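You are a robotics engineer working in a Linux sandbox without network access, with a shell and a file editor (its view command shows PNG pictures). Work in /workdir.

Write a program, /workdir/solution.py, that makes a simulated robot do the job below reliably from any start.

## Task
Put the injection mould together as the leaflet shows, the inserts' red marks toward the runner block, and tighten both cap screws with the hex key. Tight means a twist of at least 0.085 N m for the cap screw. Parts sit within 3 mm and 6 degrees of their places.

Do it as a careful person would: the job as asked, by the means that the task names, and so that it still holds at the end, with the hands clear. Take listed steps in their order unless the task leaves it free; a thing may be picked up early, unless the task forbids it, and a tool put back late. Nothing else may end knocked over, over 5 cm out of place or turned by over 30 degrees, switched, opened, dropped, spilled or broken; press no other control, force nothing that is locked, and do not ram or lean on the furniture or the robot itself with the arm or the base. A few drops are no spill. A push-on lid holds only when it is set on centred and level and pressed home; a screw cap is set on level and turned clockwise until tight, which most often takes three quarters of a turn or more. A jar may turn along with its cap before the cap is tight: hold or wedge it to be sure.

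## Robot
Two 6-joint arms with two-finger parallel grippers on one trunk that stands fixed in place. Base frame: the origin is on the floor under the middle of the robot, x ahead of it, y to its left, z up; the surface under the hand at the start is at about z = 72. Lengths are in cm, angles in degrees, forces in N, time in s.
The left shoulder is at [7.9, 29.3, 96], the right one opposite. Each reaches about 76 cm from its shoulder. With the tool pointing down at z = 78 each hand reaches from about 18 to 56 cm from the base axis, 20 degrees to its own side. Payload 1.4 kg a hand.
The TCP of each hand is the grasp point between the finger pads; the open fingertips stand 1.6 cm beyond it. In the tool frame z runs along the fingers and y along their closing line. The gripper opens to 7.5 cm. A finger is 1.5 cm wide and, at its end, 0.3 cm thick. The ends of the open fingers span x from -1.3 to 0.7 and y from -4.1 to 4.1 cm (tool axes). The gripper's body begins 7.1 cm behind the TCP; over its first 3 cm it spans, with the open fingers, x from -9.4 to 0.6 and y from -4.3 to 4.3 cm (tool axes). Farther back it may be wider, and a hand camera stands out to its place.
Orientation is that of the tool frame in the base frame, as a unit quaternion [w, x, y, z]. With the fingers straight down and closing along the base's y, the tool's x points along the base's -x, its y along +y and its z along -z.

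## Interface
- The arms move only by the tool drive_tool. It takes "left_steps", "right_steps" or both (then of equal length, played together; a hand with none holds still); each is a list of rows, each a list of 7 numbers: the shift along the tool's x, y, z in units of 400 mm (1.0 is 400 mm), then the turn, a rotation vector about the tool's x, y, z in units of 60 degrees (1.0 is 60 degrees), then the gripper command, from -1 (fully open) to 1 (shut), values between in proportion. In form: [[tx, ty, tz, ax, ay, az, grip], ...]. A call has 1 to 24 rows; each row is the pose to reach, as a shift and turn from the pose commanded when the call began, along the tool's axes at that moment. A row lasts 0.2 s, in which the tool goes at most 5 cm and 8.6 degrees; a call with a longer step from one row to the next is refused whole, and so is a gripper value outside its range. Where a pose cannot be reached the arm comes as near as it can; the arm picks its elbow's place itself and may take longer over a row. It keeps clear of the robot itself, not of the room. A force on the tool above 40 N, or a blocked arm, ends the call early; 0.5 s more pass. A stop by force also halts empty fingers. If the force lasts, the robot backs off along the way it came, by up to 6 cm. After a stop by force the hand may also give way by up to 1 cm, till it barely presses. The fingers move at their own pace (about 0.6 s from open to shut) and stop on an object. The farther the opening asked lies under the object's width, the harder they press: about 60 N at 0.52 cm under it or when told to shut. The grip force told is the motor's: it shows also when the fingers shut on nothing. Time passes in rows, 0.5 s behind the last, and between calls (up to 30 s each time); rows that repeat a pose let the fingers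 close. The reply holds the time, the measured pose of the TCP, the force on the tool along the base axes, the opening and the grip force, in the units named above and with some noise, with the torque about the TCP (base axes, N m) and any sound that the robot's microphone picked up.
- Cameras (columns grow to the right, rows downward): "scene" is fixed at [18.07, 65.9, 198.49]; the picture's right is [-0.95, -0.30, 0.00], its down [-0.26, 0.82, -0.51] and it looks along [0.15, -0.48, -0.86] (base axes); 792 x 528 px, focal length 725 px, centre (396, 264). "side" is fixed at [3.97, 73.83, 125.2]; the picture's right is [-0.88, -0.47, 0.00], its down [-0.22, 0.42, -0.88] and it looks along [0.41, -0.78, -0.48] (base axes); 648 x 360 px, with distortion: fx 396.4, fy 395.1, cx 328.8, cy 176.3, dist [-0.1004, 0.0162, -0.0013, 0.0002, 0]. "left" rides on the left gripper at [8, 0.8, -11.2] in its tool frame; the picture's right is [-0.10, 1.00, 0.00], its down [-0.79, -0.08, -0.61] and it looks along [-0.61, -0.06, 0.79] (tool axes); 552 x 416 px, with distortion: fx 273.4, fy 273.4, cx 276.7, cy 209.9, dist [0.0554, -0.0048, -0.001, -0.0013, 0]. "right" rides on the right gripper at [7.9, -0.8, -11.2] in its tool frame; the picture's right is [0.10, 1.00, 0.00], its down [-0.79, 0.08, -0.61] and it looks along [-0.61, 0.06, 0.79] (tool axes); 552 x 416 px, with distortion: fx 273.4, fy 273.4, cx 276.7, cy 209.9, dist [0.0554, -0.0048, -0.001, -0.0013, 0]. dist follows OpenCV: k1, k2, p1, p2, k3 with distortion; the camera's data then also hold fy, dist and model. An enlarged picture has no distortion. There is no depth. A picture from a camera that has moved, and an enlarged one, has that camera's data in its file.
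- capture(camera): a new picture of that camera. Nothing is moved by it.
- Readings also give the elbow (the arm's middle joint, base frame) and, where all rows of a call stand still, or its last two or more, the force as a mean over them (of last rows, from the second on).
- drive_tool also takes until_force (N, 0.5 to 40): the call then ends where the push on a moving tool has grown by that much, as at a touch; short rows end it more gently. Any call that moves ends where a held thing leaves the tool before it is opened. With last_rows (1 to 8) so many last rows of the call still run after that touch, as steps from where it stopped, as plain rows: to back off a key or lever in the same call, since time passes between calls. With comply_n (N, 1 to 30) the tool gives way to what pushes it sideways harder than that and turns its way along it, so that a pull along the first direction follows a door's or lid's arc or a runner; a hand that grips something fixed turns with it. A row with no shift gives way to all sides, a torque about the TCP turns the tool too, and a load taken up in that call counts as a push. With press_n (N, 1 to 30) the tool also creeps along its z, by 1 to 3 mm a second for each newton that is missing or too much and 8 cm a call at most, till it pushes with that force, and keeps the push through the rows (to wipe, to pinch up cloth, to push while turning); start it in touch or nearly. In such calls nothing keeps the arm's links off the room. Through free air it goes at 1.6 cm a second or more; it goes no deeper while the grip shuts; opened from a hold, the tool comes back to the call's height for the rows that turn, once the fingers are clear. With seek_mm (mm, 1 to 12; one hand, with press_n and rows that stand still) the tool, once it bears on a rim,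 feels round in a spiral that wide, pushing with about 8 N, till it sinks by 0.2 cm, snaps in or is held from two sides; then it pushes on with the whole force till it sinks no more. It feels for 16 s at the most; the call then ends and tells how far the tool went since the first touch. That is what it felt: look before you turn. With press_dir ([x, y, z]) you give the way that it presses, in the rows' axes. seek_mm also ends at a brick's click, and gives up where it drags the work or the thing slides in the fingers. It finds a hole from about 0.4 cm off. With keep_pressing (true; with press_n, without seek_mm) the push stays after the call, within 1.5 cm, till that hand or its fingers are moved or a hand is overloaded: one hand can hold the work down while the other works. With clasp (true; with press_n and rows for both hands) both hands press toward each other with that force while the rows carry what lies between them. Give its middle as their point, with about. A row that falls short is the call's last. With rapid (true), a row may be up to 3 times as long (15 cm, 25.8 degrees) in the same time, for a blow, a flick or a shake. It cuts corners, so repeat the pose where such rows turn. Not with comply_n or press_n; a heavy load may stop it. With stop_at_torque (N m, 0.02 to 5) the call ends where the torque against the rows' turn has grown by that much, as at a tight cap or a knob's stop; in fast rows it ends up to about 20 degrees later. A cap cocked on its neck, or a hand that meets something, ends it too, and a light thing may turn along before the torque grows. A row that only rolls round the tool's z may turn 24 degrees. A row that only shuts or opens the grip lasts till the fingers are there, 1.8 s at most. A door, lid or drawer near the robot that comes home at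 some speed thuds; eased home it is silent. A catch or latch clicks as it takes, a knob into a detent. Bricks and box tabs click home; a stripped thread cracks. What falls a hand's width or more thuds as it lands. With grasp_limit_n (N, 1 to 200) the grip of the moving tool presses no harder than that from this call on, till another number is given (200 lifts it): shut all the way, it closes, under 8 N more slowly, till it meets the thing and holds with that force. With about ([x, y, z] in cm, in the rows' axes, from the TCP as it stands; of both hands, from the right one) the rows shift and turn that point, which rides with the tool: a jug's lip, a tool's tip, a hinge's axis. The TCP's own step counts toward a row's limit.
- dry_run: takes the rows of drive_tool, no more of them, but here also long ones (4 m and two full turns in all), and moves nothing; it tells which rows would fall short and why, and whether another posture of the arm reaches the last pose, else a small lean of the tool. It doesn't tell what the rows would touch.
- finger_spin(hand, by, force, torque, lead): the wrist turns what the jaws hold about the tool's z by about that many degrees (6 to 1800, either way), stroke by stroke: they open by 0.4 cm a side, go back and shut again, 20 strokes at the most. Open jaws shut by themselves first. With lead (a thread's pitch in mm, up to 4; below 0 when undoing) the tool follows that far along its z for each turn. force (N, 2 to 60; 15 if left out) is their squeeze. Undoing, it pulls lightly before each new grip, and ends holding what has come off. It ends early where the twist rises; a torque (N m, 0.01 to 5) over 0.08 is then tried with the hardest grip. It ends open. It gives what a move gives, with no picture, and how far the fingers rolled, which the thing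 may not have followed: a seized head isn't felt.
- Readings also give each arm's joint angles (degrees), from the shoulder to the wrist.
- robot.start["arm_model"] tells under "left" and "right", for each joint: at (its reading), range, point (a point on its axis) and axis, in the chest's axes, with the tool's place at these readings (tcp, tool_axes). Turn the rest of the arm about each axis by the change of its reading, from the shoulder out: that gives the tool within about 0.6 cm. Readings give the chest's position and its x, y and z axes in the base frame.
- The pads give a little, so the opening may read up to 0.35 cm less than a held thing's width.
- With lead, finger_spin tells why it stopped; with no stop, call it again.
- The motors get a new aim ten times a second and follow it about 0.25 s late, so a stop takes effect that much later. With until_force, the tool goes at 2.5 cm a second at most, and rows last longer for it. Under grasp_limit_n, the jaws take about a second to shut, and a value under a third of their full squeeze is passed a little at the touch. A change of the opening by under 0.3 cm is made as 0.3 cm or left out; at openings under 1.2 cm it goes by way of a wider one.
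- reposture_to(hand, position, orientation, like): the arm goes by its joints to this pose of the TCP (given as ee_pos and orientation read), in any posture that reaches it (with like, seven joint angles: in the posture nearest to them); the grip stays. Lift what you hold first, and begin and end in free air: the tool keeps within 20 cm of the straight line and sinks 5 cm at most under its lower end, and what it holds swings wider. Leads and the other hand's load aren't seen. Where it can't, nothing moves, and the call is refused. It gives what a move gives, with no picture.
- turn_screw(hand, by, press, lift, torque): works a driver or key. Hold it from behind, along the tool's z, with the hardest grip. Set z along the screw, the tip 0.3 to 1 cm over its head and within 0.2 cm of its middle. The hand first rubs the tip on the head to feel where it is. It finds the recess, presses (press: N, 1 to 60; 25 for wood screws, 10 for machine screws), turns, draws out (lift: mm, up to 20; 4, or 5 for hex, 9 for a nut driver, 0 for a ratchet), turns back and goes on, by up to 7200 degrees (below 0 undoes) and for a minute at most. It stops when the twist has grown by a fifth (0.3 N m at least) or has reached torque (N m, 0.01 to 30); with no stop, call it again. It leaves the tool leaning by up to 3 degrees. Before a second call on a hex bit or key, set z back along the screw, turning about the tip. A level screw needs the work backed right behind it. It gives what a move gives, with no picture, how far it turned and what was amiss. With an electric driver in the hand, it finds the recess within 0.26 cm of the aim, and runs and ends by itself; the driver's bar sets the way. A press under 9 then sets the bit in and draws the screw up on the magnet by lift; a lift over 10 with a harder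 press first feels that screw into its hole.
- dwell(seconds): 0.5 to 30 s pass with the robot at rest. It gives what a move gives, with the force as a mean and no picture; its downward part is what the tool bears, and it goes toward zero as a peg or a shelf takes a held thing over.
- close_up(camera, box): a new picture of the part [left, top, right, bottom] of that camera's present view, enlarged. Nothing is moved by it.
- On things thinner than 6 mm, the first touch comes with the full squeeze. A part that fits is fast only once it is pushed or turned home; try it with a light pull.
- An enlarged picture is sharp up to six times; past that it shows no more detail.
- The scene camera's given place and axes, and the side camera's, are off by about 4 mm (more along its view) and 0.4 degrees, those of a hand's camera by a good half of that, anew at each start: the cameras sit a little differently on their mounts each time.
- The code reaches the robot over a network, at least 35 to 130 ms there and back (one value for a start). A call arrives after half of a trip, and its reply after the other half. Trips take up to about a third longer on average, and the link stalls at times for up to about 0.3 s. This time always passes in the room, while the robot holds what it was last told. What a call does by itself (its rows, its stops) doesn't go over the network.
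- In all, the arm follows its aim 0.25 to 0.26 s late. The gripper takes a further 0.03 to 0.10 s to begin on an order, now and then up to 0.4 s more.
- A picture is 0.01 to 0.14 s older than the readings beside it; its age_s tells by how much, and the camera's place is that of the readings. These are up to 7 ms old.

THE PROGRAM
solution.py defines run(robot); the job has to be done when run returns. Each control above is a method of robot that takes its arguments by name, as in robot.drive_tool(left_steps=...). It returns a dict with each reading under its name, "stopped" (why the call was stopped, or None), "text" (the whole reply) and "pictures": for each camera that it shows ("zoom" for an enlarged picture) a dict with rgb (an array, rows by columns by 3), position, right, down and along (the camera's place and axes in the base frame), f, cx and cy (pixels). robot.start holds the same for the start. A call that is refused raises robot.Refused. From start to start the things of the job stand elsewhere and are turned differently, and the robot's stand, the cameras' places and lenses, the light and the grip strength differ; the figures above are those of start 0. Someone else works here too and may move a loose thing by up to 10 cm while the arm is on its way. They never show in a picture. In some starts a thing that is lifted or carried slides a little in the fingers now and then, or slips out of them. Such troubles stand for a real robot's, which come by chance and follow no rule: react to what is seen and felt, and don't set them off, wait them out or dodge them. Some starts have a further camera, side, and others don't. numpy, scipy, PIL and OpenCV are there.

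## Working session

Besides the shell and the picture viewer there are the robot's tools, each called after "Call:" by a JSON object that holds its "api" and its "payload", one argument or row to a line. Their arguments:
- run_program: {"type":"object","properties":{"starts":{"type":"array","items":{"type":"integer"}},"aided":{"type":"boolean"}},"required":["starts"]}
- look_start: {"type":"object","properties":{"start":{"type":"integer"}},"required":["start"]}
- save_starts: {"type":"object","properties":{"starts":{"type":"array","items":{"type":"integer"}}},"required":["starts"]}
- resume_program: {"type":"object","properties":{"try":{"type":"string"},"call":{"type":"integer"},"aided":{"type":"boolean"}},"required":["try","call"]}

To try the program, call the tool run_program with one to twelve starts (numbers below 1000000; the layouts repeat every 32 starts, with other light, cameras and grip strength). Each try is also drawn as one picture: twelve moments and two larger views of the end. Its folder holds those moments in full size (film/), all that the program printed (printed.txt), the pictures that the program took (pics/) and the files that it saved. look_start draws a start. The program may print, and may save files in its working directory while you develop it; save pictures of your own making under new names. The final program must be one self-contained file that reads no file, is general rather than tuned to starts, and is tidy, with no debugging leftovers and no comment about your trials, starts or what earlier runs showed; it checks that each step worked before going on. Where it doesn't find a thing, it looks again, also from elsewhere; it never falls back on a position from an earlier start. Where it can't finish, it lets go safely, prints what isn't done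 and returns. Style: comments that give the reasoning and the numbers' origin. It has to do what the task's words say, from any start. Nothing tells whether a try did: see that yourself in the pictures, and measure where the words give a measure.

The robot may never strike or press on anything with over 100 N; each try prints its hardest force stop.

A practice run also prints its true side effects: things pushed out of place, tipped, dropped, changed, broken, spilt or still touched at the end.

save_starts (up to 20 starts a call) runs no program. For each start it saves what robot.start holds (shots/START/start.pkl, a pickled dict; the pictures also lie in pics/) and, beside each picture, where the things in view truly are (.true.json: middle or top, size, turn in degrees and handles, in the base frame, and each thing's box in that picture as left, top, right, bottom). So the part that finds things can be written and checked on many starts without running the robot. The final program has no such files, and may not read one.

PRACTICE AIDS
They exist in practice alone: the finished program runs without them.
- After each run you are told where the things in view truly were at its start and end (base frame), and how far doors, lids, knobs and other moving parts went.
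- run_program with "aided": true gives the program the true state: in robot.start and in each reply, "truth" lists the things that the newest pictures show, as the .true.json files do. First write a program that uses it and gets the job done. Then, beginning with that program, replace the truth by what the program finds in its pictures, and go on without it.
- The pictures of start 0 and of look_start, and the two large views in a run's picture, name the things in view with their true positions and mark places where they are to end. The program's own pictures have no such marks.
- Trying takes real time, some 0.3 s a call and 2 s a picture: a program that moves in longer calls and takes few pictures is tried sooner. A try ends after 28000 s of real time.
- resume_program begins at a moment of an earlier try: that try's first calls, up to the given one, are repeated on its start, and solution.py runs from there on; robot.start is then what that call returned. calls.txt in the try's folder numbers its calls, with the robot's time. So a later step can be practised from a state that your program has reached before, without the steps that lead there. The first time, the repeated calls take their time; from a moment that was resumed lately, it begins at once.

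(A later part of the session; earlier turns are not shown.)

```bash
cd /workdir; cat src/25_kinds.py src/40_arm.py
```

```text
# ---------------------------------------------------------------- how each kind is held and laid down

class Grasp:
    """A tool pose G in a part's frame: the point `pad` of the tool meets the part's axis at
    `height`. A lean above 0 lowers the gripper's body, one below 0 its camera. Cost weighs
    the grasp in a plan, and `mould` is what is added for fitting the part with it."""

    def __init__(self, width, height, pad=(0, 0, 1.1), yaw=0, lean=0, cost=0.0, mould=None, about=np.eye(4)):
        self.G = about @ pose(rot(yaw * Z) @ rot(lean * Y) @ DOWN, height * Z) @ inv(shift(pad))
        self.width, self.cost = width, cost
        self.mould = (lean / 14) ** 2 if mould is None else mould


NEVER = 1e3


class Kind:
    """Turns are the moves that leave the part as it was; rests the ways in which it can be laid
    down, and falls further ones in which it may be found; homes its places in the racks. Drop is
    how far over its seat it is let go, where the fingers can't follow it all the way."""

    def __init__(self, name, shape, turns, grasps, weight, rests=(np.eye(4),), falls=(), homes=(), drop=0.0):
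        self.name, self.shape, self.grasps, self.weight, self.rests, self.homes = name, shape, grasps, weight, rests, homes
        self.turns, self.drop = np.array(turns), drop
        self.round = len(turns) > 4
        corners = np.concatenate([s.corners for s in shape.solids])
        self.points = np.r_[corners[::1 + len(corners) // 50], shape.edges[::30, :3]]
        self.middle = (corners.min(0) + corners.max(0)) / 2
        self.radius = np.linalg.norm(corners - self.middle, axis=1).max()
        self.skin = np.concatenate([np.linspace(a, b, int(norm(b - a) / 0.3) + 2) for s in shape.solids
                                    for a, b in s.corners[ConvexHull(s.corners).simplices[:, :2]]])
        # Every way of lying on a level top, in turns that move no point by over 0.45 cm.
        lies = []
        for rest in (*rests, *falls):
            alike = np.isclose((rest @ self.turns)[:, 2, :3], rest[2, :3], atol=0.01).all(1).sum()
            count = 1 if alike > 4 else max(int(14 * self.radius), 30) // alike
            lies += [turn(360 / alike * k / count * Z) @ rest for k in range(count)]
        self.lies = np.array(lies)
        self.ups = np.concatenate([(rest @ self.turns)[:, 2, :3] for rest in (*rests, *falls)])


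def about_axis(count):
    return [turn(360 * k / count * Z) for k in range(count)]


def lying(radius, length, slope=0.0):
    """A rod laid down, its foot toward +x."""
    return shift(0, 0, radius) @ turn((slope - 90) * Y) @ shift(0, 0, -length / 2)


def rod_grasps(radius, middle, top):
    """For a rod that lies: the fingers' lowest corner reaches to 0.1 cm over the table. The hand can lean
    50 degrees toward the camera's side before it meets the table. Taken so at its top, the rod can be
    stood up by leaning the hand the other way for the rest of the quarter turn."""
    grasps = []
    for way, slant in itertools.product((1, -1), (-50, -42, -35, -18, 0, 18, 35)):
        lean, down = slant + 90 * way, (-np.sin(slant * RAD), np.cos(slant * RAD))
        corner = 0.6 if slant < 0 else -0.5
        x = (corner - (radius - 0.1) * down[0]) * min(1.0, abs(slant) / 50)
        pad = x, 0, 1.6 - (radius - 0.1 - (corner - x) * down[0]) / down[1]
        stands = 0 < lean < 60
        grasps.append(Grasp(2 * radius, top if stands else middle, pad, lean=lean, mould=4 + abs(lean - 48) / 8 if stands else NEVER))
    return grasps


def pin_kind(name, radius, length, chamfer, depth, weight, holes=()):
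    """Depth is how far the fingers reach down a pin that stands."""
    standing = [Grasp(2 * radius, length - depth + 0.5, lean=lean) for lean in (0, 12, 25, -15, -30, -45)]
    flip = turn_about(length / 2 * Z, rot(180 * Y))
    return Kind(name, pin_shape(radius, length, chamfer), about_axis(24) + [flip @ S for S in about_axis(24)],
                standing + rod_grasps(radius, length / 2, length - 0.45), weight,
                [np.eye(4), lying(radius, length)], homes=[shift(*hole, HOLE_FLOOR) for hole in holes])


def block_grasps(*size):
    """Across each pair of faces and from all round, the pads 0.7 cm from the middle toward the
    hand: so the fingertips stay clear of the table, and of the bolster when the block is home."""
    grasps = []
    for R, lean in itertools.product([rot(90 * k * Z) for k in range(4)] + [rot(90 * X), rot(-90 * X)], range(-180, 180, 15)):
        toward = R @ rot(lean * Y) @ Z
        pad = np.minimum(np.array(size) / 2 - 0.5, 0.7) * np.clip(toward / 0.7, -1, 1) ** 3 + size[2] / 2 * Z
        grasps.append(Grasp(np.abs(R[:, 1]) @ size, 0, lean=lean, mould=(lean / 10) ** 2, about=pose(R, pad)))
    return grasps


def on_sides(half, axis):
    return [shift(0, 0, half) @ turn(90 * way * axis) @ shift(0, 0, -1.2) for way in (1, -1)]


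def upside_down(height):
    return shift(0, 0, height) @ turn(180 * Y)


LEANS = (0, 15, -15, -28, -40, -46, -51)
# Weights are those of steel, brass and copper of these sizes.
BRASS = pin_kind("brass sprue pin", 0.4, 3.4, 0.1, 1.0, 0.15, PIN_RACK_HOLES)
CORE = pin_kind("core pin", 0.4, 2.6, 0.1, 0.9, 0.1)
PILLAR = pin_kind("guide pillar", 0.6, 5.6, 0.15, 1.8, 0.5, PILLAR_RACK_HOLES)
RUNNER = Kind("runner block", runner_shape(), about_axis(2), block_grasps(2.2, 4.2, 2.4), 1.8,
              [np.eye(4), on_sides(1.1, Y)[0]], [upside_down(2.4), on_sides(2.1, X)[0]])
INSERT = Kind("cavity insert", insert_shape(), about_axis(1), block_grasps(4.2, 4.2, 2.4), 3.2,
              [np.eye(4), *on_sides(2.1, Y)], [upside_down(2.4), *on_sides(2.1, X)])
PLATE = Kind("mould plate", plate_shape(), about_axis(2),
             [Grasp(5.6, 0.75 + abs(lean) / 200, yaw=90, lean=lean) for lean in LEANS], 8.0)
SCREW = Kind("cap screw", screw_shape(), about_axis(24),
             rod_grasps(0.5, 3.4, 3.4) + [Grasp(1.0, 3.4, (0, 0, 1.35), lean=lean) for lean in (0, 15, -15)], 0.1,
             [lying(0.39, 3.7, 4.8)], drop=0.6)
BUSH = Kind("sprue bush", bush_shape(), about_axis(24), [Grasp(2.6, 2.2, lean=lean) for lean in LEANS], 0.6,
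            homes=[shift(-7.5, -30.5, SCREW_RACK_TOP - 1.4)])
RING = Kind("locating ring", ring_shape(), about_axis(24),
            [Grasp(4.8, 0.7 + abs(lean) / 200, lean=lean) for lean in LEANS], 1.0)
KEY_HOME = pose(np.array([X, Z, -Y]).T, (-0.67, -24.23, 1.6))
KEY = Kind("hex key", key_shape(), about_axis(1), [Grasp(0.5, 5.0, (0, 0, 1.2), yaw=-60, lean=-60)], 0.25, [lying(0.27, KEY_LENGTH) @ turn(90 * way * Z) for way in (1, -1)],
           homes=[KEY_HOME])
PARTS = [BRASS, RUNNER] + [INSERT] * 2 + [CORE] * 4 + [PILLAR] * 4 + [PLATE] + [SCREW] * 2 + [BUSH, RING, KEY]


class Part(Body):
    """T is None while it isn't known where the part is; doubt is T's covariance."""

    def __init__(self, kind, T=None):
        super().__init__(kind.shape, T)
        self.kind, self.doubt = kind, spread(0.1, 0.1, 0.05, 1, 1, 1)
        self.fitted = self.lost = False
        self.only_view = None      # the one picture that it was found in, where that leaves its pose in doubt

    def middle(self):
        return at(self.T, self.kind.middle)

    def points(self):
        return at(self.T, self.kind.points)
# ---------------------------------------------------------------- one arm

# The chain of robot.start["arm_model"] in closed form. Joints: 0 turns the shoulder,
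# 1 and 2 lift upper arm and forearm, 3 and 4 pitch and yaw the wrist, 5 rolls the hand.
UPPER_ARM, FOREARM, FOREARM_RISE, WRIST_DROP = 26.4, 24.5, 6.0, 7.4
TCP_FROM_WRIST = pose(DOWN, (-4.4, 0, -16.63))
JOINT_AXES = (2, 1, 1, 1, 0, 2)
LOWEST = np.array([-120, -60, 19, -86, -86, -116.0])    # the elbow is straight at 14
HIGHEST = np.array([120, 110, 170, 86, 86, 116.0])

# Measured joint by joint. Friction keeps a sliding joint so many degrees behind its aim, and
# more for each N m that it bears; a load that the motors don't know of bends it by SOFTNESS.
FRICTION, FRICTION_PER_LOAD = np.array([0.5, 0.63, 1.1, 1.5, 1.15, 1.05]), np.array([0, 0.15, 0, 0.34, 0.85, 0])
SOFTNESS = np.array([0.7, 0.7, 0.55, 4.4, 3.5, 5.7])
ARM_WEIGHTS = [(2, (8, 0, 4), 10), (3, (2, 0, -4), 4), (6, (-3, 0, -12), 9)]     # link, place on it, N
# A joint at rest is moved finely by a jerk of one row: it goes JERK_GAIN of what that exceeds JERK_FLOOR by.
JERK_FLOOR = np.array([[0.7, 3.0, 1.4, 1.8, 1.35, 1.3], [0.7, 2.2, 1.4, 1.55, 1.35, 1.3]])    # backward, forward
JERK_GAIN = np.array([0.3, 0.35, 0.5, 0.35, 0.3, 0.35])
ROW_UNITS = np.array([40, 40, 40, 60, 60, 60.0])
# What the arm's fitted errors leave unexplained (cm, degrees), and the way over which it changes.
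LOCAL_ERROR, LOCAL_RANGE = np.array([0.12] * 3 + [0.25] * 3), 25.0


def links(side, q):
    """The frames of the six links and of the tool, in the base frame."""
    offsets = [(6, 30 * side, 96), (2, 0, 0), (0, 0, UPPER_ARM), (FOREARM, 0, FOREARM_RISE), (0, 0, -WRIST_DROP), (0, 0, 0)]
    frames = [np.eye(4)]
    for axis, angle, offset in zip(JOINT_AXES, q - (0, 0, 90, 90, 0, 0), offsets):
        frames.append(frames[-1] @ pose(rot(angle * np.eye(3)[axis]), offset))
    return frames[1:] + [frames[-1] @ TCP_FROM_WRIST]


def joints_for(side, T):
    """The joint angles, elbow up, for tool poses in the base frame. Out of reach, the elbow is at its limit."""
    wrist = T @ inv(TCP_FROM_WRIST)
    R, (x, y, z) = wrist[..., :3, :3], np.moveaxis(wrist[..., :3, 3] - (6, 30 * side, 96), -1, 0)
    swivel = np.arctan2(y, x)
    c, s = np.cos(swivel)[..., None], np.sin(swivel)[..., None]
    ahead, across = c * R[..., 0, :] + s * R[..., 1, :], c * R[..., 1, :] - s * R[..., 0, :]
    pitch = np.arctan2(ahead[..., 2], R[..., 2, 2])
    x, z = np.hypot(x, y) - 2 + WRIST_DROP * np.sin(pitch), z + WRIST_DROP * np.cos(pitch)
    forearm = np.hypot(FOREARM, FOREARM_RISE)
    c = (x * x + z * z - UPPER_ARM ** 2 - forearm ** 2) / (2 * UPPER_ARM * forearm)
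    straight = np.arctan2(FOREARM_RISE, FOREARM)
    bend = np.clip(np.arccos(np.clip(c, -1, 1)), LOWEST[2] * RAD - straight, HIGHEST[2] * RAD - straight)
    lift = np.arctan2(x, z) - np.arctan2(forearm * np.sin(bend), UPPER_ARM + forearm * c)
    elbow = bend + straight
    return np.stack([swivel, lift, elbow, pitch + np.pi - lift - elbow, np.arcsin(np.clip(-across[..., 2], -1, 1)),
                     np.arctan2(across[..., 0], across[..., 1])], -1) / RAD


def leeway(q):
    """Degrees to the nearest joint's limit, below 0 where a pose is out of reach."""
    return np.minimum(q - LOWEST, HIGHEST - q).min(-1) - 0.01


def slopes(function, size):
    """How each of a function's arguments twists the pose that it returns."""
    back = inv(function(np.zeros(size)))
    return np.array([twist(back @ function(step)) / 0.01 for step in 0.01 * np.eye(size)]).T


class Arm:
    """Drives one arm, and keeps track of where its tool truly is in the station's frame.

    The motors' readings are some degrees off. A Kalman filter, fed by the hand's camera,
    holds the robot's place at the station, an offset for each joint, and a local remainder.
    """

    def __init__(self, robot, name):
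        self.robot, self.name, self.side = robot, name, 1 if name == "left" else -1
        self.parked = np.array([25.0 * self.side, -5, 115, 65, 0, 0])     # drawn in at its own side, 15 cm over the table
        self.read(robot.start)
        self.lens = robot.start["pictures"][name]
        self.mount = inv(self.flange(self.q)) @ given_pose(self.lens)
        self.base, self.offsets, self.local = np.eye(4), np.zeros(6), np.zeros(6)
        self.doubt = np.diag(np.r_[2, 2, 0.4, 0.6, 0.6, 1.5, 1, 1.5, 2, 3, 3, 3.5, LOCAL_ERROR] ** 2)
        self.seen_at, self.unrest = self.q, 0.0             # play and flex change at every move
        self.aim, self.grip = None, -1.0
        self.floor = JERK_FLOOR.copy()                      # learnt in use
        self.held, self.held_width = None, 0.0
        self.grasp = self.gripped = None                    # the held part's pose in the tool's frame, now and at first

    # ---- where the arm is

    def read(self, reply):
        self.reply = reply
        angles, side = reply[self.name + "_joint angles"], self.side
        q = np.array([-side * angles[0], angles[1], angles[3], angles[4], side * (angles[5] - 90), side * angles[6]])
        # The angles come in tenths of a degree; the TCP's reading is finer.
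        T = self.flange(q)
        J = T[:3, :3] @ slopes(lambda d: self.flange(q + d), 6)[:3]
        gap = np.array(reply[self.name + "_ee_pos"]) - T[:3, 3]
        self.q = q + J.T @ np.linalg.solve(J @ J.T + 0.15 * np.eye(3), gap)
        self.opening = reply[self.name + "_opening"]

    def flange(self, q):
        """The tool's pose as the robot reckons it."""
        return links(self.side, q)[-1]

    def tool(self, q=None, change=np.zeros(18)):
        """The tool's true pose, now or at other readings."""
        q = self.q if q is None else q
        shoulder = shift(6, 30 * self.side, 96)
        base = self.base @ shoulder @ from_twist(change[:6]) @ inv(shoulder)
        return base @ self.flange(q + self.offsets + change[6:12]) @ from_twist(self.local + change[12:])

    def joints(self, T):
        """The readings at which the tool truly is at T (one pose or many)."""
        return joints_for(self.side, inv(self.base) @ T @ inv(from_twist(self.local))) - self.offsets

    def camera(self):
        return self.tool() @ self.mount

    def camera_doubt(self):
        """The covariance of the camera's pose, and how the filter's state moves that pose."""
        moved = twist(inv(self.flange(self.seen_at)) @ self.flange(self.q))
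        fade = np.exp(-(norm(moved[:3]) + 0.25 * norm(moved[3:])) / LOCAL_RANGE - self.unrest)
        self.seen_at, self.unrest = self.q, 0.01
        self.local = self.local * fade
        scale = np.r_[np.ones(12), np.full(6, fade)]
        self.doubt = self.doubt * np.outer(scale, scale)
        self.doubt[12:, 12:] += np.diag(LOCAL_ERROR ** 2) * (1 - fade ** 2)
        H = slopes(lambda change: self.tool(change=change) @ self.mount, 18)
        return H @ self.doubt @ H.T, H

    def correct(self, seen, information, covariance, H):
        """Takes in a camera pose that was fitted with this covariance as its tie."""
        gain = self.doubt @ H.T @ np.linalg.inv(covariance)
        change = gain @ twist(inv(self.camera()) @ seen)
        after = np.linalg.inv(np.linalg.inv(covariance) + information / 2)
        self.doubt = self.doubt - gain @ (covariance - after) @ gain.T
        shoulder = shift(6, 30 * self.side, 96)
        self.base = self.base @ shoulder @ from_twist(change[:6]) @ inv(shoulder)
        self.offsets = self.offsets + change[6:12]
        self.local = twist(inv(self.base @ self.flange(self.q + self.offsets)) @ seen @ inv(self.mount))

    # ---- driving

    def call(self, control, **arguments):
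        """One of the robot's own routines; afterwards its aim is no longer known."""
        self.read(getattr(self.robot, control)(**arguments))
        self.aim, self.unrest = None, self.unrest + 1
        return self.reply

    def relax(self):
        """Sets the aim to where the arm stands. Rows count from the aim, so it has to be known."""
        T, aim = self.flange(self.q), self.q
        x, y, z, w = Rotation.from_matrix(T[:3, :3]).as_quat().tolist()
        self.call("reposture_to", hand=self.name, position=T[:3, 3].tolist(), orientation=[w, x, y, z],
                  like=self.reply[self.name + "_joint angles"])
        self.aim = aim

    def loads(self, q):
        """The torques (N m) that the arm's own weight, and what it holds, put on the joints."""
        frames = links(self.side, q + self.offsets)

        def torques(link, place, weight):
            point = at(frames[link], place)
            return np.array([-weight * np.cross(F[:3, axis], point - F[:3, 3])[2] / 100 * (joint <= link)
                             for joint, (F, axis) in enumerate(zip(frames, JOINT_AXES))])
        held = torques(6, at(self.grasp, self.held.kind.middle), self.held.kind.weight) if self.held else 0
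        return sum(torques(*w) for w in ARM_WEIGHTS), held

    def friction(self):
        return FRICTION + FRICTION_PER_LOAD * np.abs(sum(self.loads(self.q)))

    def sag(self, q):
        """How far the joints give: the motors carry all but a twentieth of the arm, and nothing of its load."""
        own, held = self.loads(q)
        return SOFTNESS * (own / 20 + held)

    def drive(self, aims, **options):
        """Plays joint aims, a row each, or more where a step is too long. False if it was stopped."""
        if self.aim is None:
            self.relax()
        limit = (3 if options.get("rapid") else 1) * np.array([4.7, 8.2])
        rows = [self.aim]
        self.unrest += 0.15 if options.get("rapid") else 0.6
        for aim in aims:
            aim = np.clip(aim - self.sag(aim), LOWEST - 1.5, HIGHEST + 1.5)
            step = twist(inv(self.flange(rows[-1])) @ self.flange(aim))
            parts = int(max(norm(step[:3]) / limit[0], norm(step[3:]) / limit[1])) + 1
            rows += list(np.linspace(rows[-1], aim, parts + 1)[1:])
        for k in range(1, len(rows), 24):
            back = inv(self.flange(self.aim))
            steps = [[*(twist(back @ self.flange(q)) / ROW_UNITS).tolist(), self.grip] for q in rows[k:k + 24]]
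            self.read(self.robot.drive_tool(**{self.name + "_steps": steps}, **options))
            self.aim = None if self.reply["stopped"] else rows[k:k + 24][-1]
            if self.held is not None and self.opening < self.held_width - 0.25:
                part, self.held = self.held, None
                part.T = self.tool() @ self.grasp
                raise Setback(f"the {part.kind.name} has slipped out of the fingers")
            if self.aim is None:
                return False
        return True

    def follow(self, path, **options):
        """Goes along a path of joint angles, each joint's aim ahead by its friction."""
        path = np.array([self.q] + list(path))
        way = np.sign(np.diff(path, axis=0)) * (np.abs(path - path[0]).max(0) > 0.1)
        aims = path[1:] + way * self.friction()
        return self.drive([*aims, aims[-1], path[-1]], **options)

    def line(self, T, step):
        """Joint angles along the straight line to T, a step (cm) apart."""
        begin = self.tool()
        change = twist(inv(begin) @ T)
        n = int(max(norm(change[:3]), norm(change[3:]) / 4) / step) + 1
        poses = np.array([begin @ from_twist(change * k / n) for k in range(1, n + 1)])
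        return np.clip(self.joints(poses), LOWEST, HIGHEST)

    def jerk(self, change):
        """Moves the joints by about so much, and learns from how far they went."""
        before, way = self.q, np.sign(change) * (np.abs(change) > 0.015)
        floor = ((change > 0).astype(int), range(6))
        wanted = np.minimum(np.abs(change), 0.5)
        self.drive([before + way * (self.floor[floor] + wanted / JERK_GAIN), before + way * wanted], rapid=True)
        went = (self.q - before) * way
        short = (wanted - went) / JERK_GAIN + 0.15 * (went < 0.02)
        self.floor[floor] += 0.35 * np.clip(short, -0.7, 0.7) * np.abs(way)
        self.floor += 0.03 * (JERK_FLOOR - self.floor)

    def sweep(self, point):
        """How each joint moves a point of the tool (cm a degree), and turns the tool about the upright."""
        T = self.tool()
        J = slopes(lambda d: self.tool(self.q + d) @ shift(point), 6)
        return np.r_[T[:3, :3] @ J[:3], [T[2, :3] @ J[3:]]]

    def miss(self, T, point):
        """How far a point of the tool is from its place at T, and how far the tool is turned."""
        now = self.tool()
        return np.r_[at(T, point) - at(now, point), rotvec(T[:3, :3] @ now[:3, :3].T)[2]]

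    def nudge(self, miss, sweep, within):
        """One jerk of the wrist against a miss (two ways and a turn), unless that is within the tolerance."""
        tolerance = np.array(within)[[0, 0, 1]]
        miss, J = miss / tolerance, sweep[:, 3:] / tolerance[:, None]
        if max(norm(miss[:2]), abs(miss[2])) < 1:
            return False
        change = np.linalg.solve(J.T @ J + weights(2, 2, 2), J.T @ miss)
        self.jerk(np.r_[0, 0, 0, change * (np.abs(change) * np.linalg.norm(J, axis=0) > 0.35)])
        return True

    def set_grip(self, opening, **options):
        self.grip = float(np.clip(1 - opening / 3.75, -1, 1))
        return self.drive([self.q], **options)

    # ---- looking

    def picture(self, points=None, border=1.0):
        """A picture of the hand's camera, enlarged round some points if they are given."""
        if points is None:
            picture = self.robot.capture(camera=self.name)["pictures"][self.name]
        else:
            whole = View(self.lens, self.camera())
            uv, size = whole.project(points), np.array([whole.width, whole.height])
            extent = uv.max(0) - uv.min(0) + 2 * border * whole.scale(np.mean(points, 0))
            half = size / 2 * np.clip((extent / size).max(), 1 / 6, 1)
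            middle = np.clip((uv.max(0) + uv.min(0)) / 2, half, size - half)
            corners = np.r_[middle - half, middle + half].round().astype(int).tolist()
            picture = self.robot.close_up(camera=self.name, box=corners)["pictures"]["zoom"]
        view = View(picture, self.camera())
        view.hiders = [Body(hand_shape(round(self.opening, 1)), inv(self.mount), margin=0.12)]
        return view
```

```bash
cd /workdir; cat src/30_vision.py src/45_room.py src/47_plan.py
```

```text
# ---------------------------------------------------------------- fitting shapes to a picture

class View:
    """A picture with its lens and the camera's pose T (x right, y down, z along the view)."""

    def __init__(self, picture, T=None):
        self.rgb = np.ascontiguousarray(picture["rgb"])
        self.height, self.width = self.rgb.shape[:2]
        self.f = np.array([picture["f"], picture.get("fy", picture["f"])], float)
        self.centre = np.array([picture["cx"], picture["cy"]], float) - 0.5   # to pixel indices
        self.dist = np.array(picture.get("dist", [0] * 5), float)
        self.T = given_pose(picture) if T is None else T
        self.smooth = cv2.GaussianBlur(self.rgb.astype(np.float32), (0, 0), 0.7)
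        grey = self.rgb[::2].mean(2, dtype=np.float32)
        self.grain = 0.3 + 0.6 * float(np.median(np.abs(grey[:, 2:] - grey[:, :-2])))
        self.hiders = []       # bodies that ride with the camera, posed in its axes

    def pixels(self, local):
        x, y = (local[:, :2] / np.maximum(local[:, 2:], 0.5)).T
        k1, k2, p1, p2, _ = self.dist
        r2 = x * x + y * y
        gain = 1 + np.minimum(r2, 3) * (k1 + k2 * np.minimum(r2, 3))
        return np.c_[x * gain + 2 * p1 * x * y + p2 * (r2 + 2 * x * x),
                     y * gain + p1 * (r2 + 2 * y * y) + 2 * p2 * x * y] * self.f + self.centre

    def project(self, points):
        return self.pixels(at(inv(self.T), np.atleast_2d(points)))

    def inside(self, uv, border=0):
        return ((uv > border) & (uv < np.array([self.width, self.height]) - 1 - border)).all(-1)

    def rays(self, uv):
        K = np.array([[self.f[0], 0, self.centre[0]], [0, self.f[1], self.centre[1]], [0, 0, 1]])
        flat = cv2.undistortPoints(np.asarray(uv, float).reshape(-1, 1, 2), K, self.dist).reshape(-1, 2)
        return unit(np.c_[flat, np.ones(len(flat))] @ self.T[:3, :3].T)

    def on_level(self, uv, z):
        """Where the rays through these pixels meet the level z."""
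        rays = self.rays(uv)
        return self.T[:3, 3] + rays * ((z - self.T[2, 3]) / np.minimum(rays[:, 2], -0.02))[:, None]

    def scale(self, point):
        """Pixels per cm at a point."""
        return self.f[0] / max(at(inv(self.T), point)[2], 1.0)

    def hidden(self, points, bodies, own=None):
        """Which points are hidden behind bodies, or behind what rides with the camera."""
        hidden = np.zeros(len(points), bool)
        placed = [(b, b.T) for b in bodies] + [(b, self.T @ b.T) for b in self.hiders]
        rays = unit(points - self.T[:3, 3])
        for body, T in placed:
            margin = -0.025 if body is own else body.margin
            back = inv(T)
            for solid in body.shape.solids:
                centre = at(T, solid.centre) - self.T[:3, 3]
                near = ~hidden & (centre @ centre - (rays @ centre) ** 2 < (solid.radius + abs(margin)) ** 2)
                if near.any():
                    hidden[near] = solid.hides(at(back, points[near]), at(back, self.T[:3, 3]), margin)
        return hidden

    def sample(self, uv, image=None):
        uv = uv.astype(np.float32)
        return cv2.remap(self.smooth if image is None else image, uv[..., 0], uv[..., 1],
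                         cv2.INTER_LINEAR, borderMode=cv2.BORDER_REPLICATE)


def given_pose(picture):
    axes = np.array([picture["right"], picture["down"], picture["along"]], float).T
    u, _, vt = np.linalg.svd(axes)
    return pose(u @ vt, picture["position"])


class Outline:
    """The edge points of one body that a view shows, some four pixels apart."""

    def __init__(self, view, body, others, most=450):
        self.view, self.body, self.swell = view, body, 0.0
        self.edges = body.shape.seen_from(at(inv(body.T), view.T[:3, 3]))
        self.locate()
        keep = view.inside(self.uv, 3) & (self.local[:, 2] > 1)
        self.spacing = spacing = max(4.0, self.length[keep].sum() / (1.5 * most))
        travelled = np.floor(np.cumsum(np.where(keep, np.minimum(self.length, spacing), 0)) / spacing)
        keep &= np.diff(travelled, prepend=-1) > 0
        self.edges = self.edges[keep]
        if len(self.edges):
            self.edges = self.edges[~view.hidden(at(body.T, self.edges[:, :3]), [body] + others, body)]
        self.locate()
        if len(self.edges) and body.shape.black:
            behind = view.T[:3, 3] + 100 * view.rays(self.uv + self.normal * (1 + 0.03 * view.scale(body.T[:3, 3])))
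            self.edges = self.edges[~view.hidden(behind, [body], body)]
            self.locate()

    def locate(self):
        view, E = self.view, self.edges
        self.T = inv(view.T) @ self.body.T
        self.local = at(self.T, E[:, :3])
        self.uv = view.pixels(self.local)
        along = (view.pixels(self.local + 0.01 * E[:, 3:6] @ self.T[:3, :3].T) - self.uv) * 100
        out = view.pixels(self.local + 0.01 * E[:, 6:9] @ self.T[:3, :3].T) - self.uv
        self.length = np.linalg.norm(along, axis=1) * E[:, 10]
        self.along = unit(along)
        self.normal = np.c_[self.along[:, 1], -self.along[:, 0]]
        self.normal *= np.where((self.normal * out).sum(1) < 0, -1, 1)[:, None]
        self.origin, self.direction = self.uv, self.normal

    def search(self, reach):
        """Finds the picture's edges across each point, to a fraction of a pixel."""
        self.locate()
        steps = np.arange(-reach - 2, reach + 3)
        grid = self.uv[:, None] + steps[:, None] * self.normal[:, None]
        profile = sum(self.view.sample(grid + k * self.along[:, None]) for k in (-1.3, 0, 1.3)) / 3
        slope = (profile[:, 2:] - profile[:, :-2]) / 2
        size = np.sqrt((slope ** 2).mean(2))
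        left, mid, right = size[:, :-2], size[:, 1:-1], size[:, 2:]
        self.offsets = steps[2:-2] + 0.5 * (left - right) / np.minimum(left - 2 * mid + right, -1e-6)
        # Shadows and reflections change slowly; a true edge stands out of the grain
        # and is a few per cent of the brightness at least.
        floor = 0.8 * self.view.grain + 0.012 * profile[:, 2:-2].mean(2)
        self.strength = np.where((mid >= left) & (mid > right), np.clip(1 - floor / (mid + 1e-6), 0, 1), 0)
        self.strength *= np.where(slope[:, 1:-1, 1] * self.edges[:, 9:10] < -0.6 * mid, 0.1, 1)

    def residuals(self, width):
        """Distance (pixels) of each point to its likeliest edge, and the trust in it."""
        self.T = inv(self.view.T) @ self.body.T
        self.local = at(self.T, self.edges[:, :3])
        moved = ((self.view.pixels(self.local) - self.origin) * self.direction).sum(1)
        gaps = self.offsets - moved[:, None] - self.swell
        trust = self.strength / (1 + (gaps / width) ** 2) ** 2
        best = (np.arange(len(gaps)), trust.argmax(1))
        return gaps[best], trust[best]

    def slopes(self):
        """How a twist of the camera, and one of the body, moves each point across its edge."""
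        x, y, z = self.local.T
        nx, ny = (self.direction * self.view.f).T
        g = np.c_[nx / z, ny / z, -(nx * x + ny * y) / z ** 2]
        own = g @ self.T[:3, :3]
        return -np.c_[g, np.cross(self.local, g) * RAD], np.c_[own, np.cross(self.edges[:, :3], own) * RAD]


def edge_response(view, level):
    """The picture's slopes at 1 / level of its size, each cut to a length of about one."""
    small = cv2.resize(view.smooth, None, fx=1 / level, fy=1 / level, interpolation=cv2.INTER_AREA)
    small = cv2.GaussianBlur(np.log(small + 25), (0, 0), 0.8)
    gx, gy = (cv2.Sobel(small, cv2.CV_32F, *d, scale=1 / 8) for d in ((1, 0), (0, 1)))
    channel = (gx * gx + gy * gy).argmax(2)[..., None]
    g = np.dstack([np.take_along_axis(d, channel, 2) for d in (gx, gy)])
    return g / (np.linalg.norm(g, axis=2, keepdims=True) + 0.03)


def best_shift(view, outlines, reach, response=None):
    """The shift in the picture, up to reach pixels, that lays the outlines best on
    its edges, and the mean response there."""
    level = int(np.clip(round(reach / 12), 1, 4))
    response = edge_response(view, level) if response is None else response
    every = max(1, sum(len(o.uv) for o in outlines) // 250)
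    uv, normal, shade = (np.concatenate(v)[::every] for v in zip(*[(o.uv, o.normal, o.edges[:, 9]) for o in outlines]))
    if len(uv) < 6:
        return np.zeros(2), 0.0
    n = int(reach / level) + 1
    padded = np.pad(response, ((n + 1, n + 1), (n + 1, n + 1), (0, 0)))
    total = np.zeros((2 * n + 1, 2 * n + 1), np.float32)
    for (u, v), direction, sign in zip(np.round((uv + 0.5) / level + 0.5).astype(int), normal.astype(np.float32), shade):
        across = padded[v:v + 2 * n + 1, u:u + 2 * n + 1] @ direction
        total += (np.abs(across) if sign == 0 else np.maximum(across * sign, 0)) ** 2
    grid = np.arange(-n, n + 1)
    v, u = np.unravel_index((total * (1 - 0.12 * np.add.outer(grid ** 2, grid ** 2) / n ** 2)).argmax(), total.shape)
    return np.array([u - n, v - n], float) * level, float(total[v, u]) / len(uv)


def fit(views, bodies, mover, expected, tie, others=(), reach=8):
    """Moves the mover (the one view, or the one body) till the bodies' edges lie on the pictures'.
    Tie is the inverse covariance of its expected pose; others only hide things. Returns what
    the pictures alone say of that pose, as an inverse covariance."""
    for distance in [d for d in (reach, reach // 2) if d > 4] + [4, 3]:
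        if distance in (reach, 4):
            outlines = [Outline(v, b, [o for o in list(bodies) + list(others) if o is not b]) for v in views for b in bodies]
            outlines = [o for o in outlines if len(o.edges)]
        for outline in outlines:
            outline.search(distance)
        for width in np.geomspace(0.7 * distance, max(0.8, 0.25 * distance), 4):
            H, g = np.zeros((6, 6)), -tie @ twist(inv(expected) @ mover.T)
            for outline in outlines:
                gaps, trust = outline.residuals(width)
                J = outline.slopes()[0 if mover is outline.view else 1]
                # Neighbours along an edge err together: each counts as a pixel off.
                trust = trust / max(1.0, 0.5 * width) ** 2
                # Light and a shape's small errors move all its edges outward or inward alike. That is taken
                # out, or a pin that looks 0.1 mm too thick would seem 2 mm too near.
                share = trust / (trust.sum() + (0.25 + 0.006 * outline.view.scale(outline.body.T[:3, 3])) ** -2)
                gaps = gaps + outline.swell
                outline.swell = share @ gaps
                trusted = (J - share @ J).T * trust
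                H += trusted @ J
                g += trusted @ gaps
            mover.T = mover.T @ from_twist(np.linalg.solve(H + tie, g))
    for body in bodies:
        body.seen, body.match, body.length = 0, 0.0, 0.0
    for outline in outlines:
        gaps, trust = outline.residuals(3.0)
        outline.good = (np.abs(gaps) < 1.3) & (trust > 0.25)
        outline.body.seen, outline.body.match = len(gaps), float(outline.good.mean())
        outline.body.length = len(gaps) * outline.spacing / outline.view.scale(outline.body.T[:3, 3])
    for view in views:
        view.outlines = [o for o in outlines if o.view is view]
    return H


def align(view, bodies, covariance, others, camera=False):
    """Fits the camera (with camera=True) to bodies of known place, or else the one body
    given, from a guess that is uncertain by this covariance. Returns the number of edge
    points that found their edge, their share, and what the picture tells of the camera."""
    mover = view if camera else bodies[0]
    outlines = [Outline(view, b, [o for o in bodies + others if o is not b]) for b in bodies]
    outlines = [o for o in outlines if len(o.edges)]
    if sum(len(o.edges) for o in outlines) < 10:
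        return 0, 0.0, None
    J = np.concatenate([o.slopes()[0 if camera else 1] for o in outlines])
    reach = 4 + 2.5 * np.sqrt(((J @ covariance) * J).sum(1).max())     # pixels, two and a half sigmas
    expected, tie = mover.T, np.linalg.inv(covariance)
    if reach > 10:
        gaps = np.concatenate([o.normal for o in outlines]) @ best_shift(view, outlines, min(reach, 140))[0]
        mover.T = expected @ from_twist(np.linalg.solve(J.T @ J / 20 + tie, J.T @ gaps / 20))
    information = fit([view], bodies, mover, expected, tie, others, int(min(reach, 14)))
    good = sum(b.seen * b.match for b in bodies)
    return good, good / max(1, sum(b.seen for b in bodies)), information
# ---------------------------------------------------------------- keeping clear

# What stands round the station, in its frame and a little enlarged: the trolley's tray
# that overhangs the table, the leaflet on its stand, and the wall.
FURNITURE = [box((7, 90), (50.5, 110), (33, 42)), box((10, 90), (58, 110), (-5, 42)),
             Solid([(x, y, z) for y in (-27, 25) for x, z in ((22.5, -1), (35.5, 27), (50, 27), (50, -1))]),
             box(span(90), (-90, -59.2), (-5, 90))]
# The beam that carries the arms, and the mast on it, in the base frame.
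TRUNK = [box((-7, 17), span(43), (80, 86)), box((-7, 6), span(6), (86, 170))]
# Balls that cover the arm: the link, the place on it, and the radius.
ARM_BALLS = ([(1, (0, 0, z), 4.5) for z in (19, 26.4)] + [(2, (x, 0, 6), 3.8) for x in (4, 9, 14, 19)]
             + [(3, (0, 0, 0), 4.2), (3, (6, 0, -WRIST_DROP), 3.8), (4, (0, 0, 0), 3.5), (5, (0, 0, -4), 3.3)])


@functools.lru_cache(None)
def hand_points(opening, side):
    """Points on the hand, each with the room that it needs: more far from the fingertips,
    since an error in the hand's lean shows there."""
    rim = np.array([(0.6, -6.1, 2.9), (0.6, -3.5, 1.75), (0.6, -1.13, 0.77), (0.6, 1.6, 0.3), (-0.5, 1.6, 0.3), (-1.4, 0.7, 0.45),
                    (-3.05, -1.7, 0.9), (-5.1, -3.5, 1.2), (-7, -4.5, 1.2), (-9.4, -5.1, 1.0)])
    rim = np.r_[rim, (rim[1:] + rim[:-1]) / 2]
    points = [(x, way * (opening / 2 + t), z) for x, z, thickness in rim for t in (0, thickness) for way in (-1, 1)]
    points += itertools.product((-9.4, -6, -2.5, 0.6), (-5, -2.5, 0, 2.5, 5), (-7,))
    points += itertools.product((-9.4, 0.6), (-5, 5), (-10,))
    points = np.array(points)
    room = 0.04 * np.linalg.norm(points - (0, 0, 1.6), axis=1)
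    camera = [(8.3, 0.8 * side, -11.5, 1.9), (5, 0.5 * side, -11.5, 0.9)]
    return np.r_[np.c_[points, room], camera]


def arm_balls(arm, q):
    frames = links(arm.side, q + arm.offsets)
    return np.array([[*at(arm.base, at(frames[link], place)), radius] for link, place, radius in ARM_BALLS])


class Surroundings:
    """All that one arm, with what it holds, has to keep clear of. Alone, it counts on the other arm's making way."""

    def __init__(self, bench, arm, ignore=None, alone=False):
        self.arm = arm
        other = bench.other(arm)
        parts = [p for p in bench.parts if p.T is not None and p is not ignore and p is not arm.held]
        self.ground = Crowd([(s, np.eye(4)) for s in bench.mat.shape.solids])
        self.things = Crowd([(s, b.T) for b in [bench.racks, bench.bolster] + parts for s in b.shape.solids]
                            + [(s, np.eye(4)) for s in FURNITURE] + [(s, arm.base) for s in TRUNK])
        self.small = np.concatenate([p.points() for p in parts] + [at(bench.racks.T, bench.racks.shape.edges[::12, :3])])
        q = other.parked if alone else other.q
        hand = at(other.tool(q), [(-4.4, 0, -7), (0, 0, -1), (8, 0, -11)])
        self.balls = np.r_[arm_balls(other, q), np.c_[hand, (7, 5, 3)]]

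    def room(self, q, opening, load=True):
        """How far (cm) the arm at these readings is from the ground, and from all else."""
        arm, opening = self.arm, round(opening, 1)
        T, hand = arm.tool(q), hand_points(opening, arm.side)
        balls = np.r_[np.c_[at(T, hand[:, :3]), hand[:, 3]], arm_balls(arm, q) + (0, 0, 0, 0.5)]
        if load and arm.held is not None:
            balls = np.r_[balls, np.pad(at(T @ arm.grasp, arm.held.kind.points), ((0, 0), (0, 1)))]
        centres, radii = balls[:, :3], balls[:, 3]
        near = at(inv(T), self.small[np.linalg.norm(self.small - T[:3, 3], axis=1) < 14])
        room = [(self.things.clearance(centres) - radii).min(),
                (np.linalg.norm(centres[::3, None] - self.balls[:, :3], axis=2) - radii[::3, None] - self.balls[:, 3]).min() - 3]
        room += [s.clearance(near).min() for s in hand_shape(opening).solids if len(near)]
        return (self.ground.clearance(centres) - radii).min(), min(room)

    def passable(self, a, b, margin=1.6):
        """Whether the straight way between two sets of joint angles is free. The margin covers the
        lag and play of a moving arm; where an end is tighter, the way may not be tighter still."""
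        n = int(np.abs((b - a) * (1, 1, 0.8, 0.5, 0.4, 0.25)).sum() / 2) + 2
        way = np.linspace(a, b, n + 1)
        for k in sorted(range(1, n), key=lambda k: -(k & -k)):      # coarse to fine
            if min(self.room(way[k], self.arm.opening)) < min(margin, 0.3 * min(k, n - k)):
                return False
        return True

    def route(self, goal):
        """Joint angles to pass through on the way to the goal, or None."""
        arm = self.arm
        if self.passable(arm.q, goal):
            return [goal]
        ways = [[arm.joints(shift(0, 0, rise) @ arm.tool(q)) for q in (arm.q, goal)] for rise in (3, 6, 10, 15)]
        chance = np.random.default_rng(0)
        for size in np.linspace(0.3, 2, 150):
            # Drawing the upper arm back both lifts the hand and brings it in.
            change = size * chance.normal((0, -12, 3, 0, 0, 0), (6, 10, 10, 12, 6, 12))
            ways.append([arm.q + change, goal + change] if chance.random() < 0.6 else [(arm.q + goal) / 2 + 1.5 * change])
        for way in ways:
            way = [q for q in way if leeway(q) > 0 and min(self.room(q, arm.opening)) > 1.6]
            if way and all(self.passable(a, b) for a, b in zip([arm.q] + way, way + [goal])):
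                return way + [goal]
        return None
# ---------------------------------------------------------------- which hand, which grasp, and where to change it

HOVER = 3.5        # the hand comes down and goes up over this height, straight
CARRY_COST = 6     # of one more picking up and setting down, against the costs below


class Move:
    """One carry: the part's pose at either end is turned so that the grasp fits it as it is."""

    def __init__(self, arm, grasp, begin, end, opening, last):
        self.arm, self.grasp, self.begin, self.end, self.opening, self.last = arm, grasp, begin, end, opening, last


def pose_costs(arm, T):
    """Favours an upright hand with level jaws, and joints well inside their ranges."""
    lean = np.arccos(np.clip(-T[..., 2, 2], -1, 1)) / RAD
    sideways = np.arcsin(np.clip(T[..., 2, 1], -1, 1)) / RAD
    q = arm.joints(T)
    spare = np.minimum(leeway(q), leeway(arm.joints(shift(0, 0, HOVER) @ T)))
    cost = (lean / 35) ** 2 + (sideways / 14) ** 2 + 3 * np.clip(1 - spare / 14, 0, 1) ** 2 + 0.3 * (q[..., 5] / 90) ** 2
    cost += (np.maximum(52 - q[..., 2], 0) / 9) ** 2     # a nearly straight elbow swings far for a small step
    lowest = (T[..., 2, :] @ np.array([(-9.4, 0, -5.1, 1), (9.5, 0, -10, 1)]).T).min(-1) - 5 * np.abs(T[..., 2, 1])
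    return np.where((spare > 2) & (lean < 62) & (np.abs(sideways) < 24) & (lowest > TABLE), cost, NEVER)


def hand_room(around, T, width):
    """The widest useful opening for taking or leaving a part at this tool pose, and the cost of being cramped."""
    heights = [around.arm.joints(shift(0, 0, rise) @ T) for rise in (0, HOVER / 2, HOVER)]
    best, shut = (NEVER, None), around.room(heights[0], width, load=False)
    for spare, cost in ((1.8, 0), (1.2, 0.5), (0.7, 1.5)):
        opening = min(width + spare, 7.5)
        ground, room = np.min([around.room(q, opening, load=False) for q in heights] + [shut], 0)
        if ground > -0.15 and room > 0.02:
            best = min(best, (cost + 4 * max(0.0, 1 - room / 0.5), opening), key=lambda b: b[0])
            if room > 0.5:
                break
    return best


def stopovers(bench, part, count=4):
    """Poses on the mat for laying a part down: clear of all else, and handy for the arms."""
    things = Crowd([(s, b.T) for b in [bench.racks, bench.bolster] + bench.lying_about(part) for s in b.shape.solids])
    grid = np.array([(x, y, 0.3) for x in np.arange(-13, 14) for y in np.arange(-39, 40)])
    edge = np.minimum(np.minimum(grid[:, 0] - MAT_X[0], MAT_X[1] - grid[:, 0]), MAT_Y[1] - np.abs(grid[:, 1]))
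    room = np.minimum(things.clearance(grid), edge + 1) - min(part.kind.radius, 4)
    ahead = at(inv(bench.arms[0].base), grid)
    far = np.max([np.hypot(ahead[:, 0] - 6, ahead[:, 1] - 30 * side) for side in (1, -1)], 0)
    score = np.minimum(room, 4.5) - 0.25 * np.maximum(far - 46, 0) - 0.5 * np.maximum(29 - ahead[:, 0], 0)
    score[room < 1] = -NEVER
    spots = []
    while len(spots) < count and score.max() > -NEVER:
        spots.append(grid[score.argmax()] * (1, 1, 0))
        score[np.linalg.norm(grid - spots[-1], axis=1) < 7] = -NEVER
    poses = [shift(spot) @ S @ rest for spot, rest in itertools.product(spots, part.kind.rests)
             for S in about_axis(1 if part.kind.round and abs(rest[2, 2]) > 0.9 else 12)]
    return [T for T in poses if things.clearance(at(T, part.kind.skin)).min() > 1]


def plan_moves(bench, part, goal, shunned=()):
    """The cheapest carries, four at most, that take the part to the goal; None if there are none.
    Reach is tested for all poses at once, room only for those that a plan would use."""
    kind = part.kind
    stops = [part.T, goal] + stopovers(bench, part)
    ways = list(itertools.product(bench.arms, kind.grasps))
    poses = np.array(stops)[:, None] @ kind.turns                    # stop, turn
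    cost = np.stack([pose_costs(arm, poses @ grasp.G) + grasp.cost / 2 for arm, grasp in ways], 1)
    cost[1] += np.array([grasp.mould for _, grasp in ways])[:, None]
    cost[1, :, poses[1, :, 2, 2] * goal[2, 2] < 0] = NEVER
    for k, (arm, grasp) in enumerate(ways):
        cost[0, k] += 3 * list(shunned).count((arm, grasp))
    around = {arm: Surroundings(bench, arm, ignore=part, alone=True) for arm in bench.arms}
    openings = {}
    for _ in range(1500):
        best = cost.min(2)                                           # stop, way
        reached, came = np.r_[0, np.full(len(stops) - 1, np.inf)], {}
        for _ in range(4):
            leaving = reached[:, None] + best
            arriving = leaving.min(0) + best + CARRY_COST
            for stop in np.flatnonzero(arriving.min(1) < reached - 1e-6):
                way = arriving[stop].argmin()
                came[stop] = (leaving[:, way].argmin(), way)
            reached = np.minimum(reached, arriving.min(1))
        if reached[1] >= NEVER:
            return None
        chain, stop = [], 1
        while stop:
            before, way = came[stop]
            chain.insert(0, [(s, way, cost[s, way].argmin()) for s in (before, stop)])
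            stop = before
        untested = [key for ends in chain for key in ends if key not in openings]
        if not untested:
            return [Move(*ways[a[1]], poses[a[0], a[2]], poses[b[0], b[2]], (openings[a], openings[b]), b[0] == 1) for a, b in chain]
        for key in untested:
            arm, grasp = ways[key[1]]
            cramped, openings[key] = hand_room(around[arm], poses[key[0], key[2]] @ grasp.G, grasp.width)
            cost[key] += cramped
    return None
```

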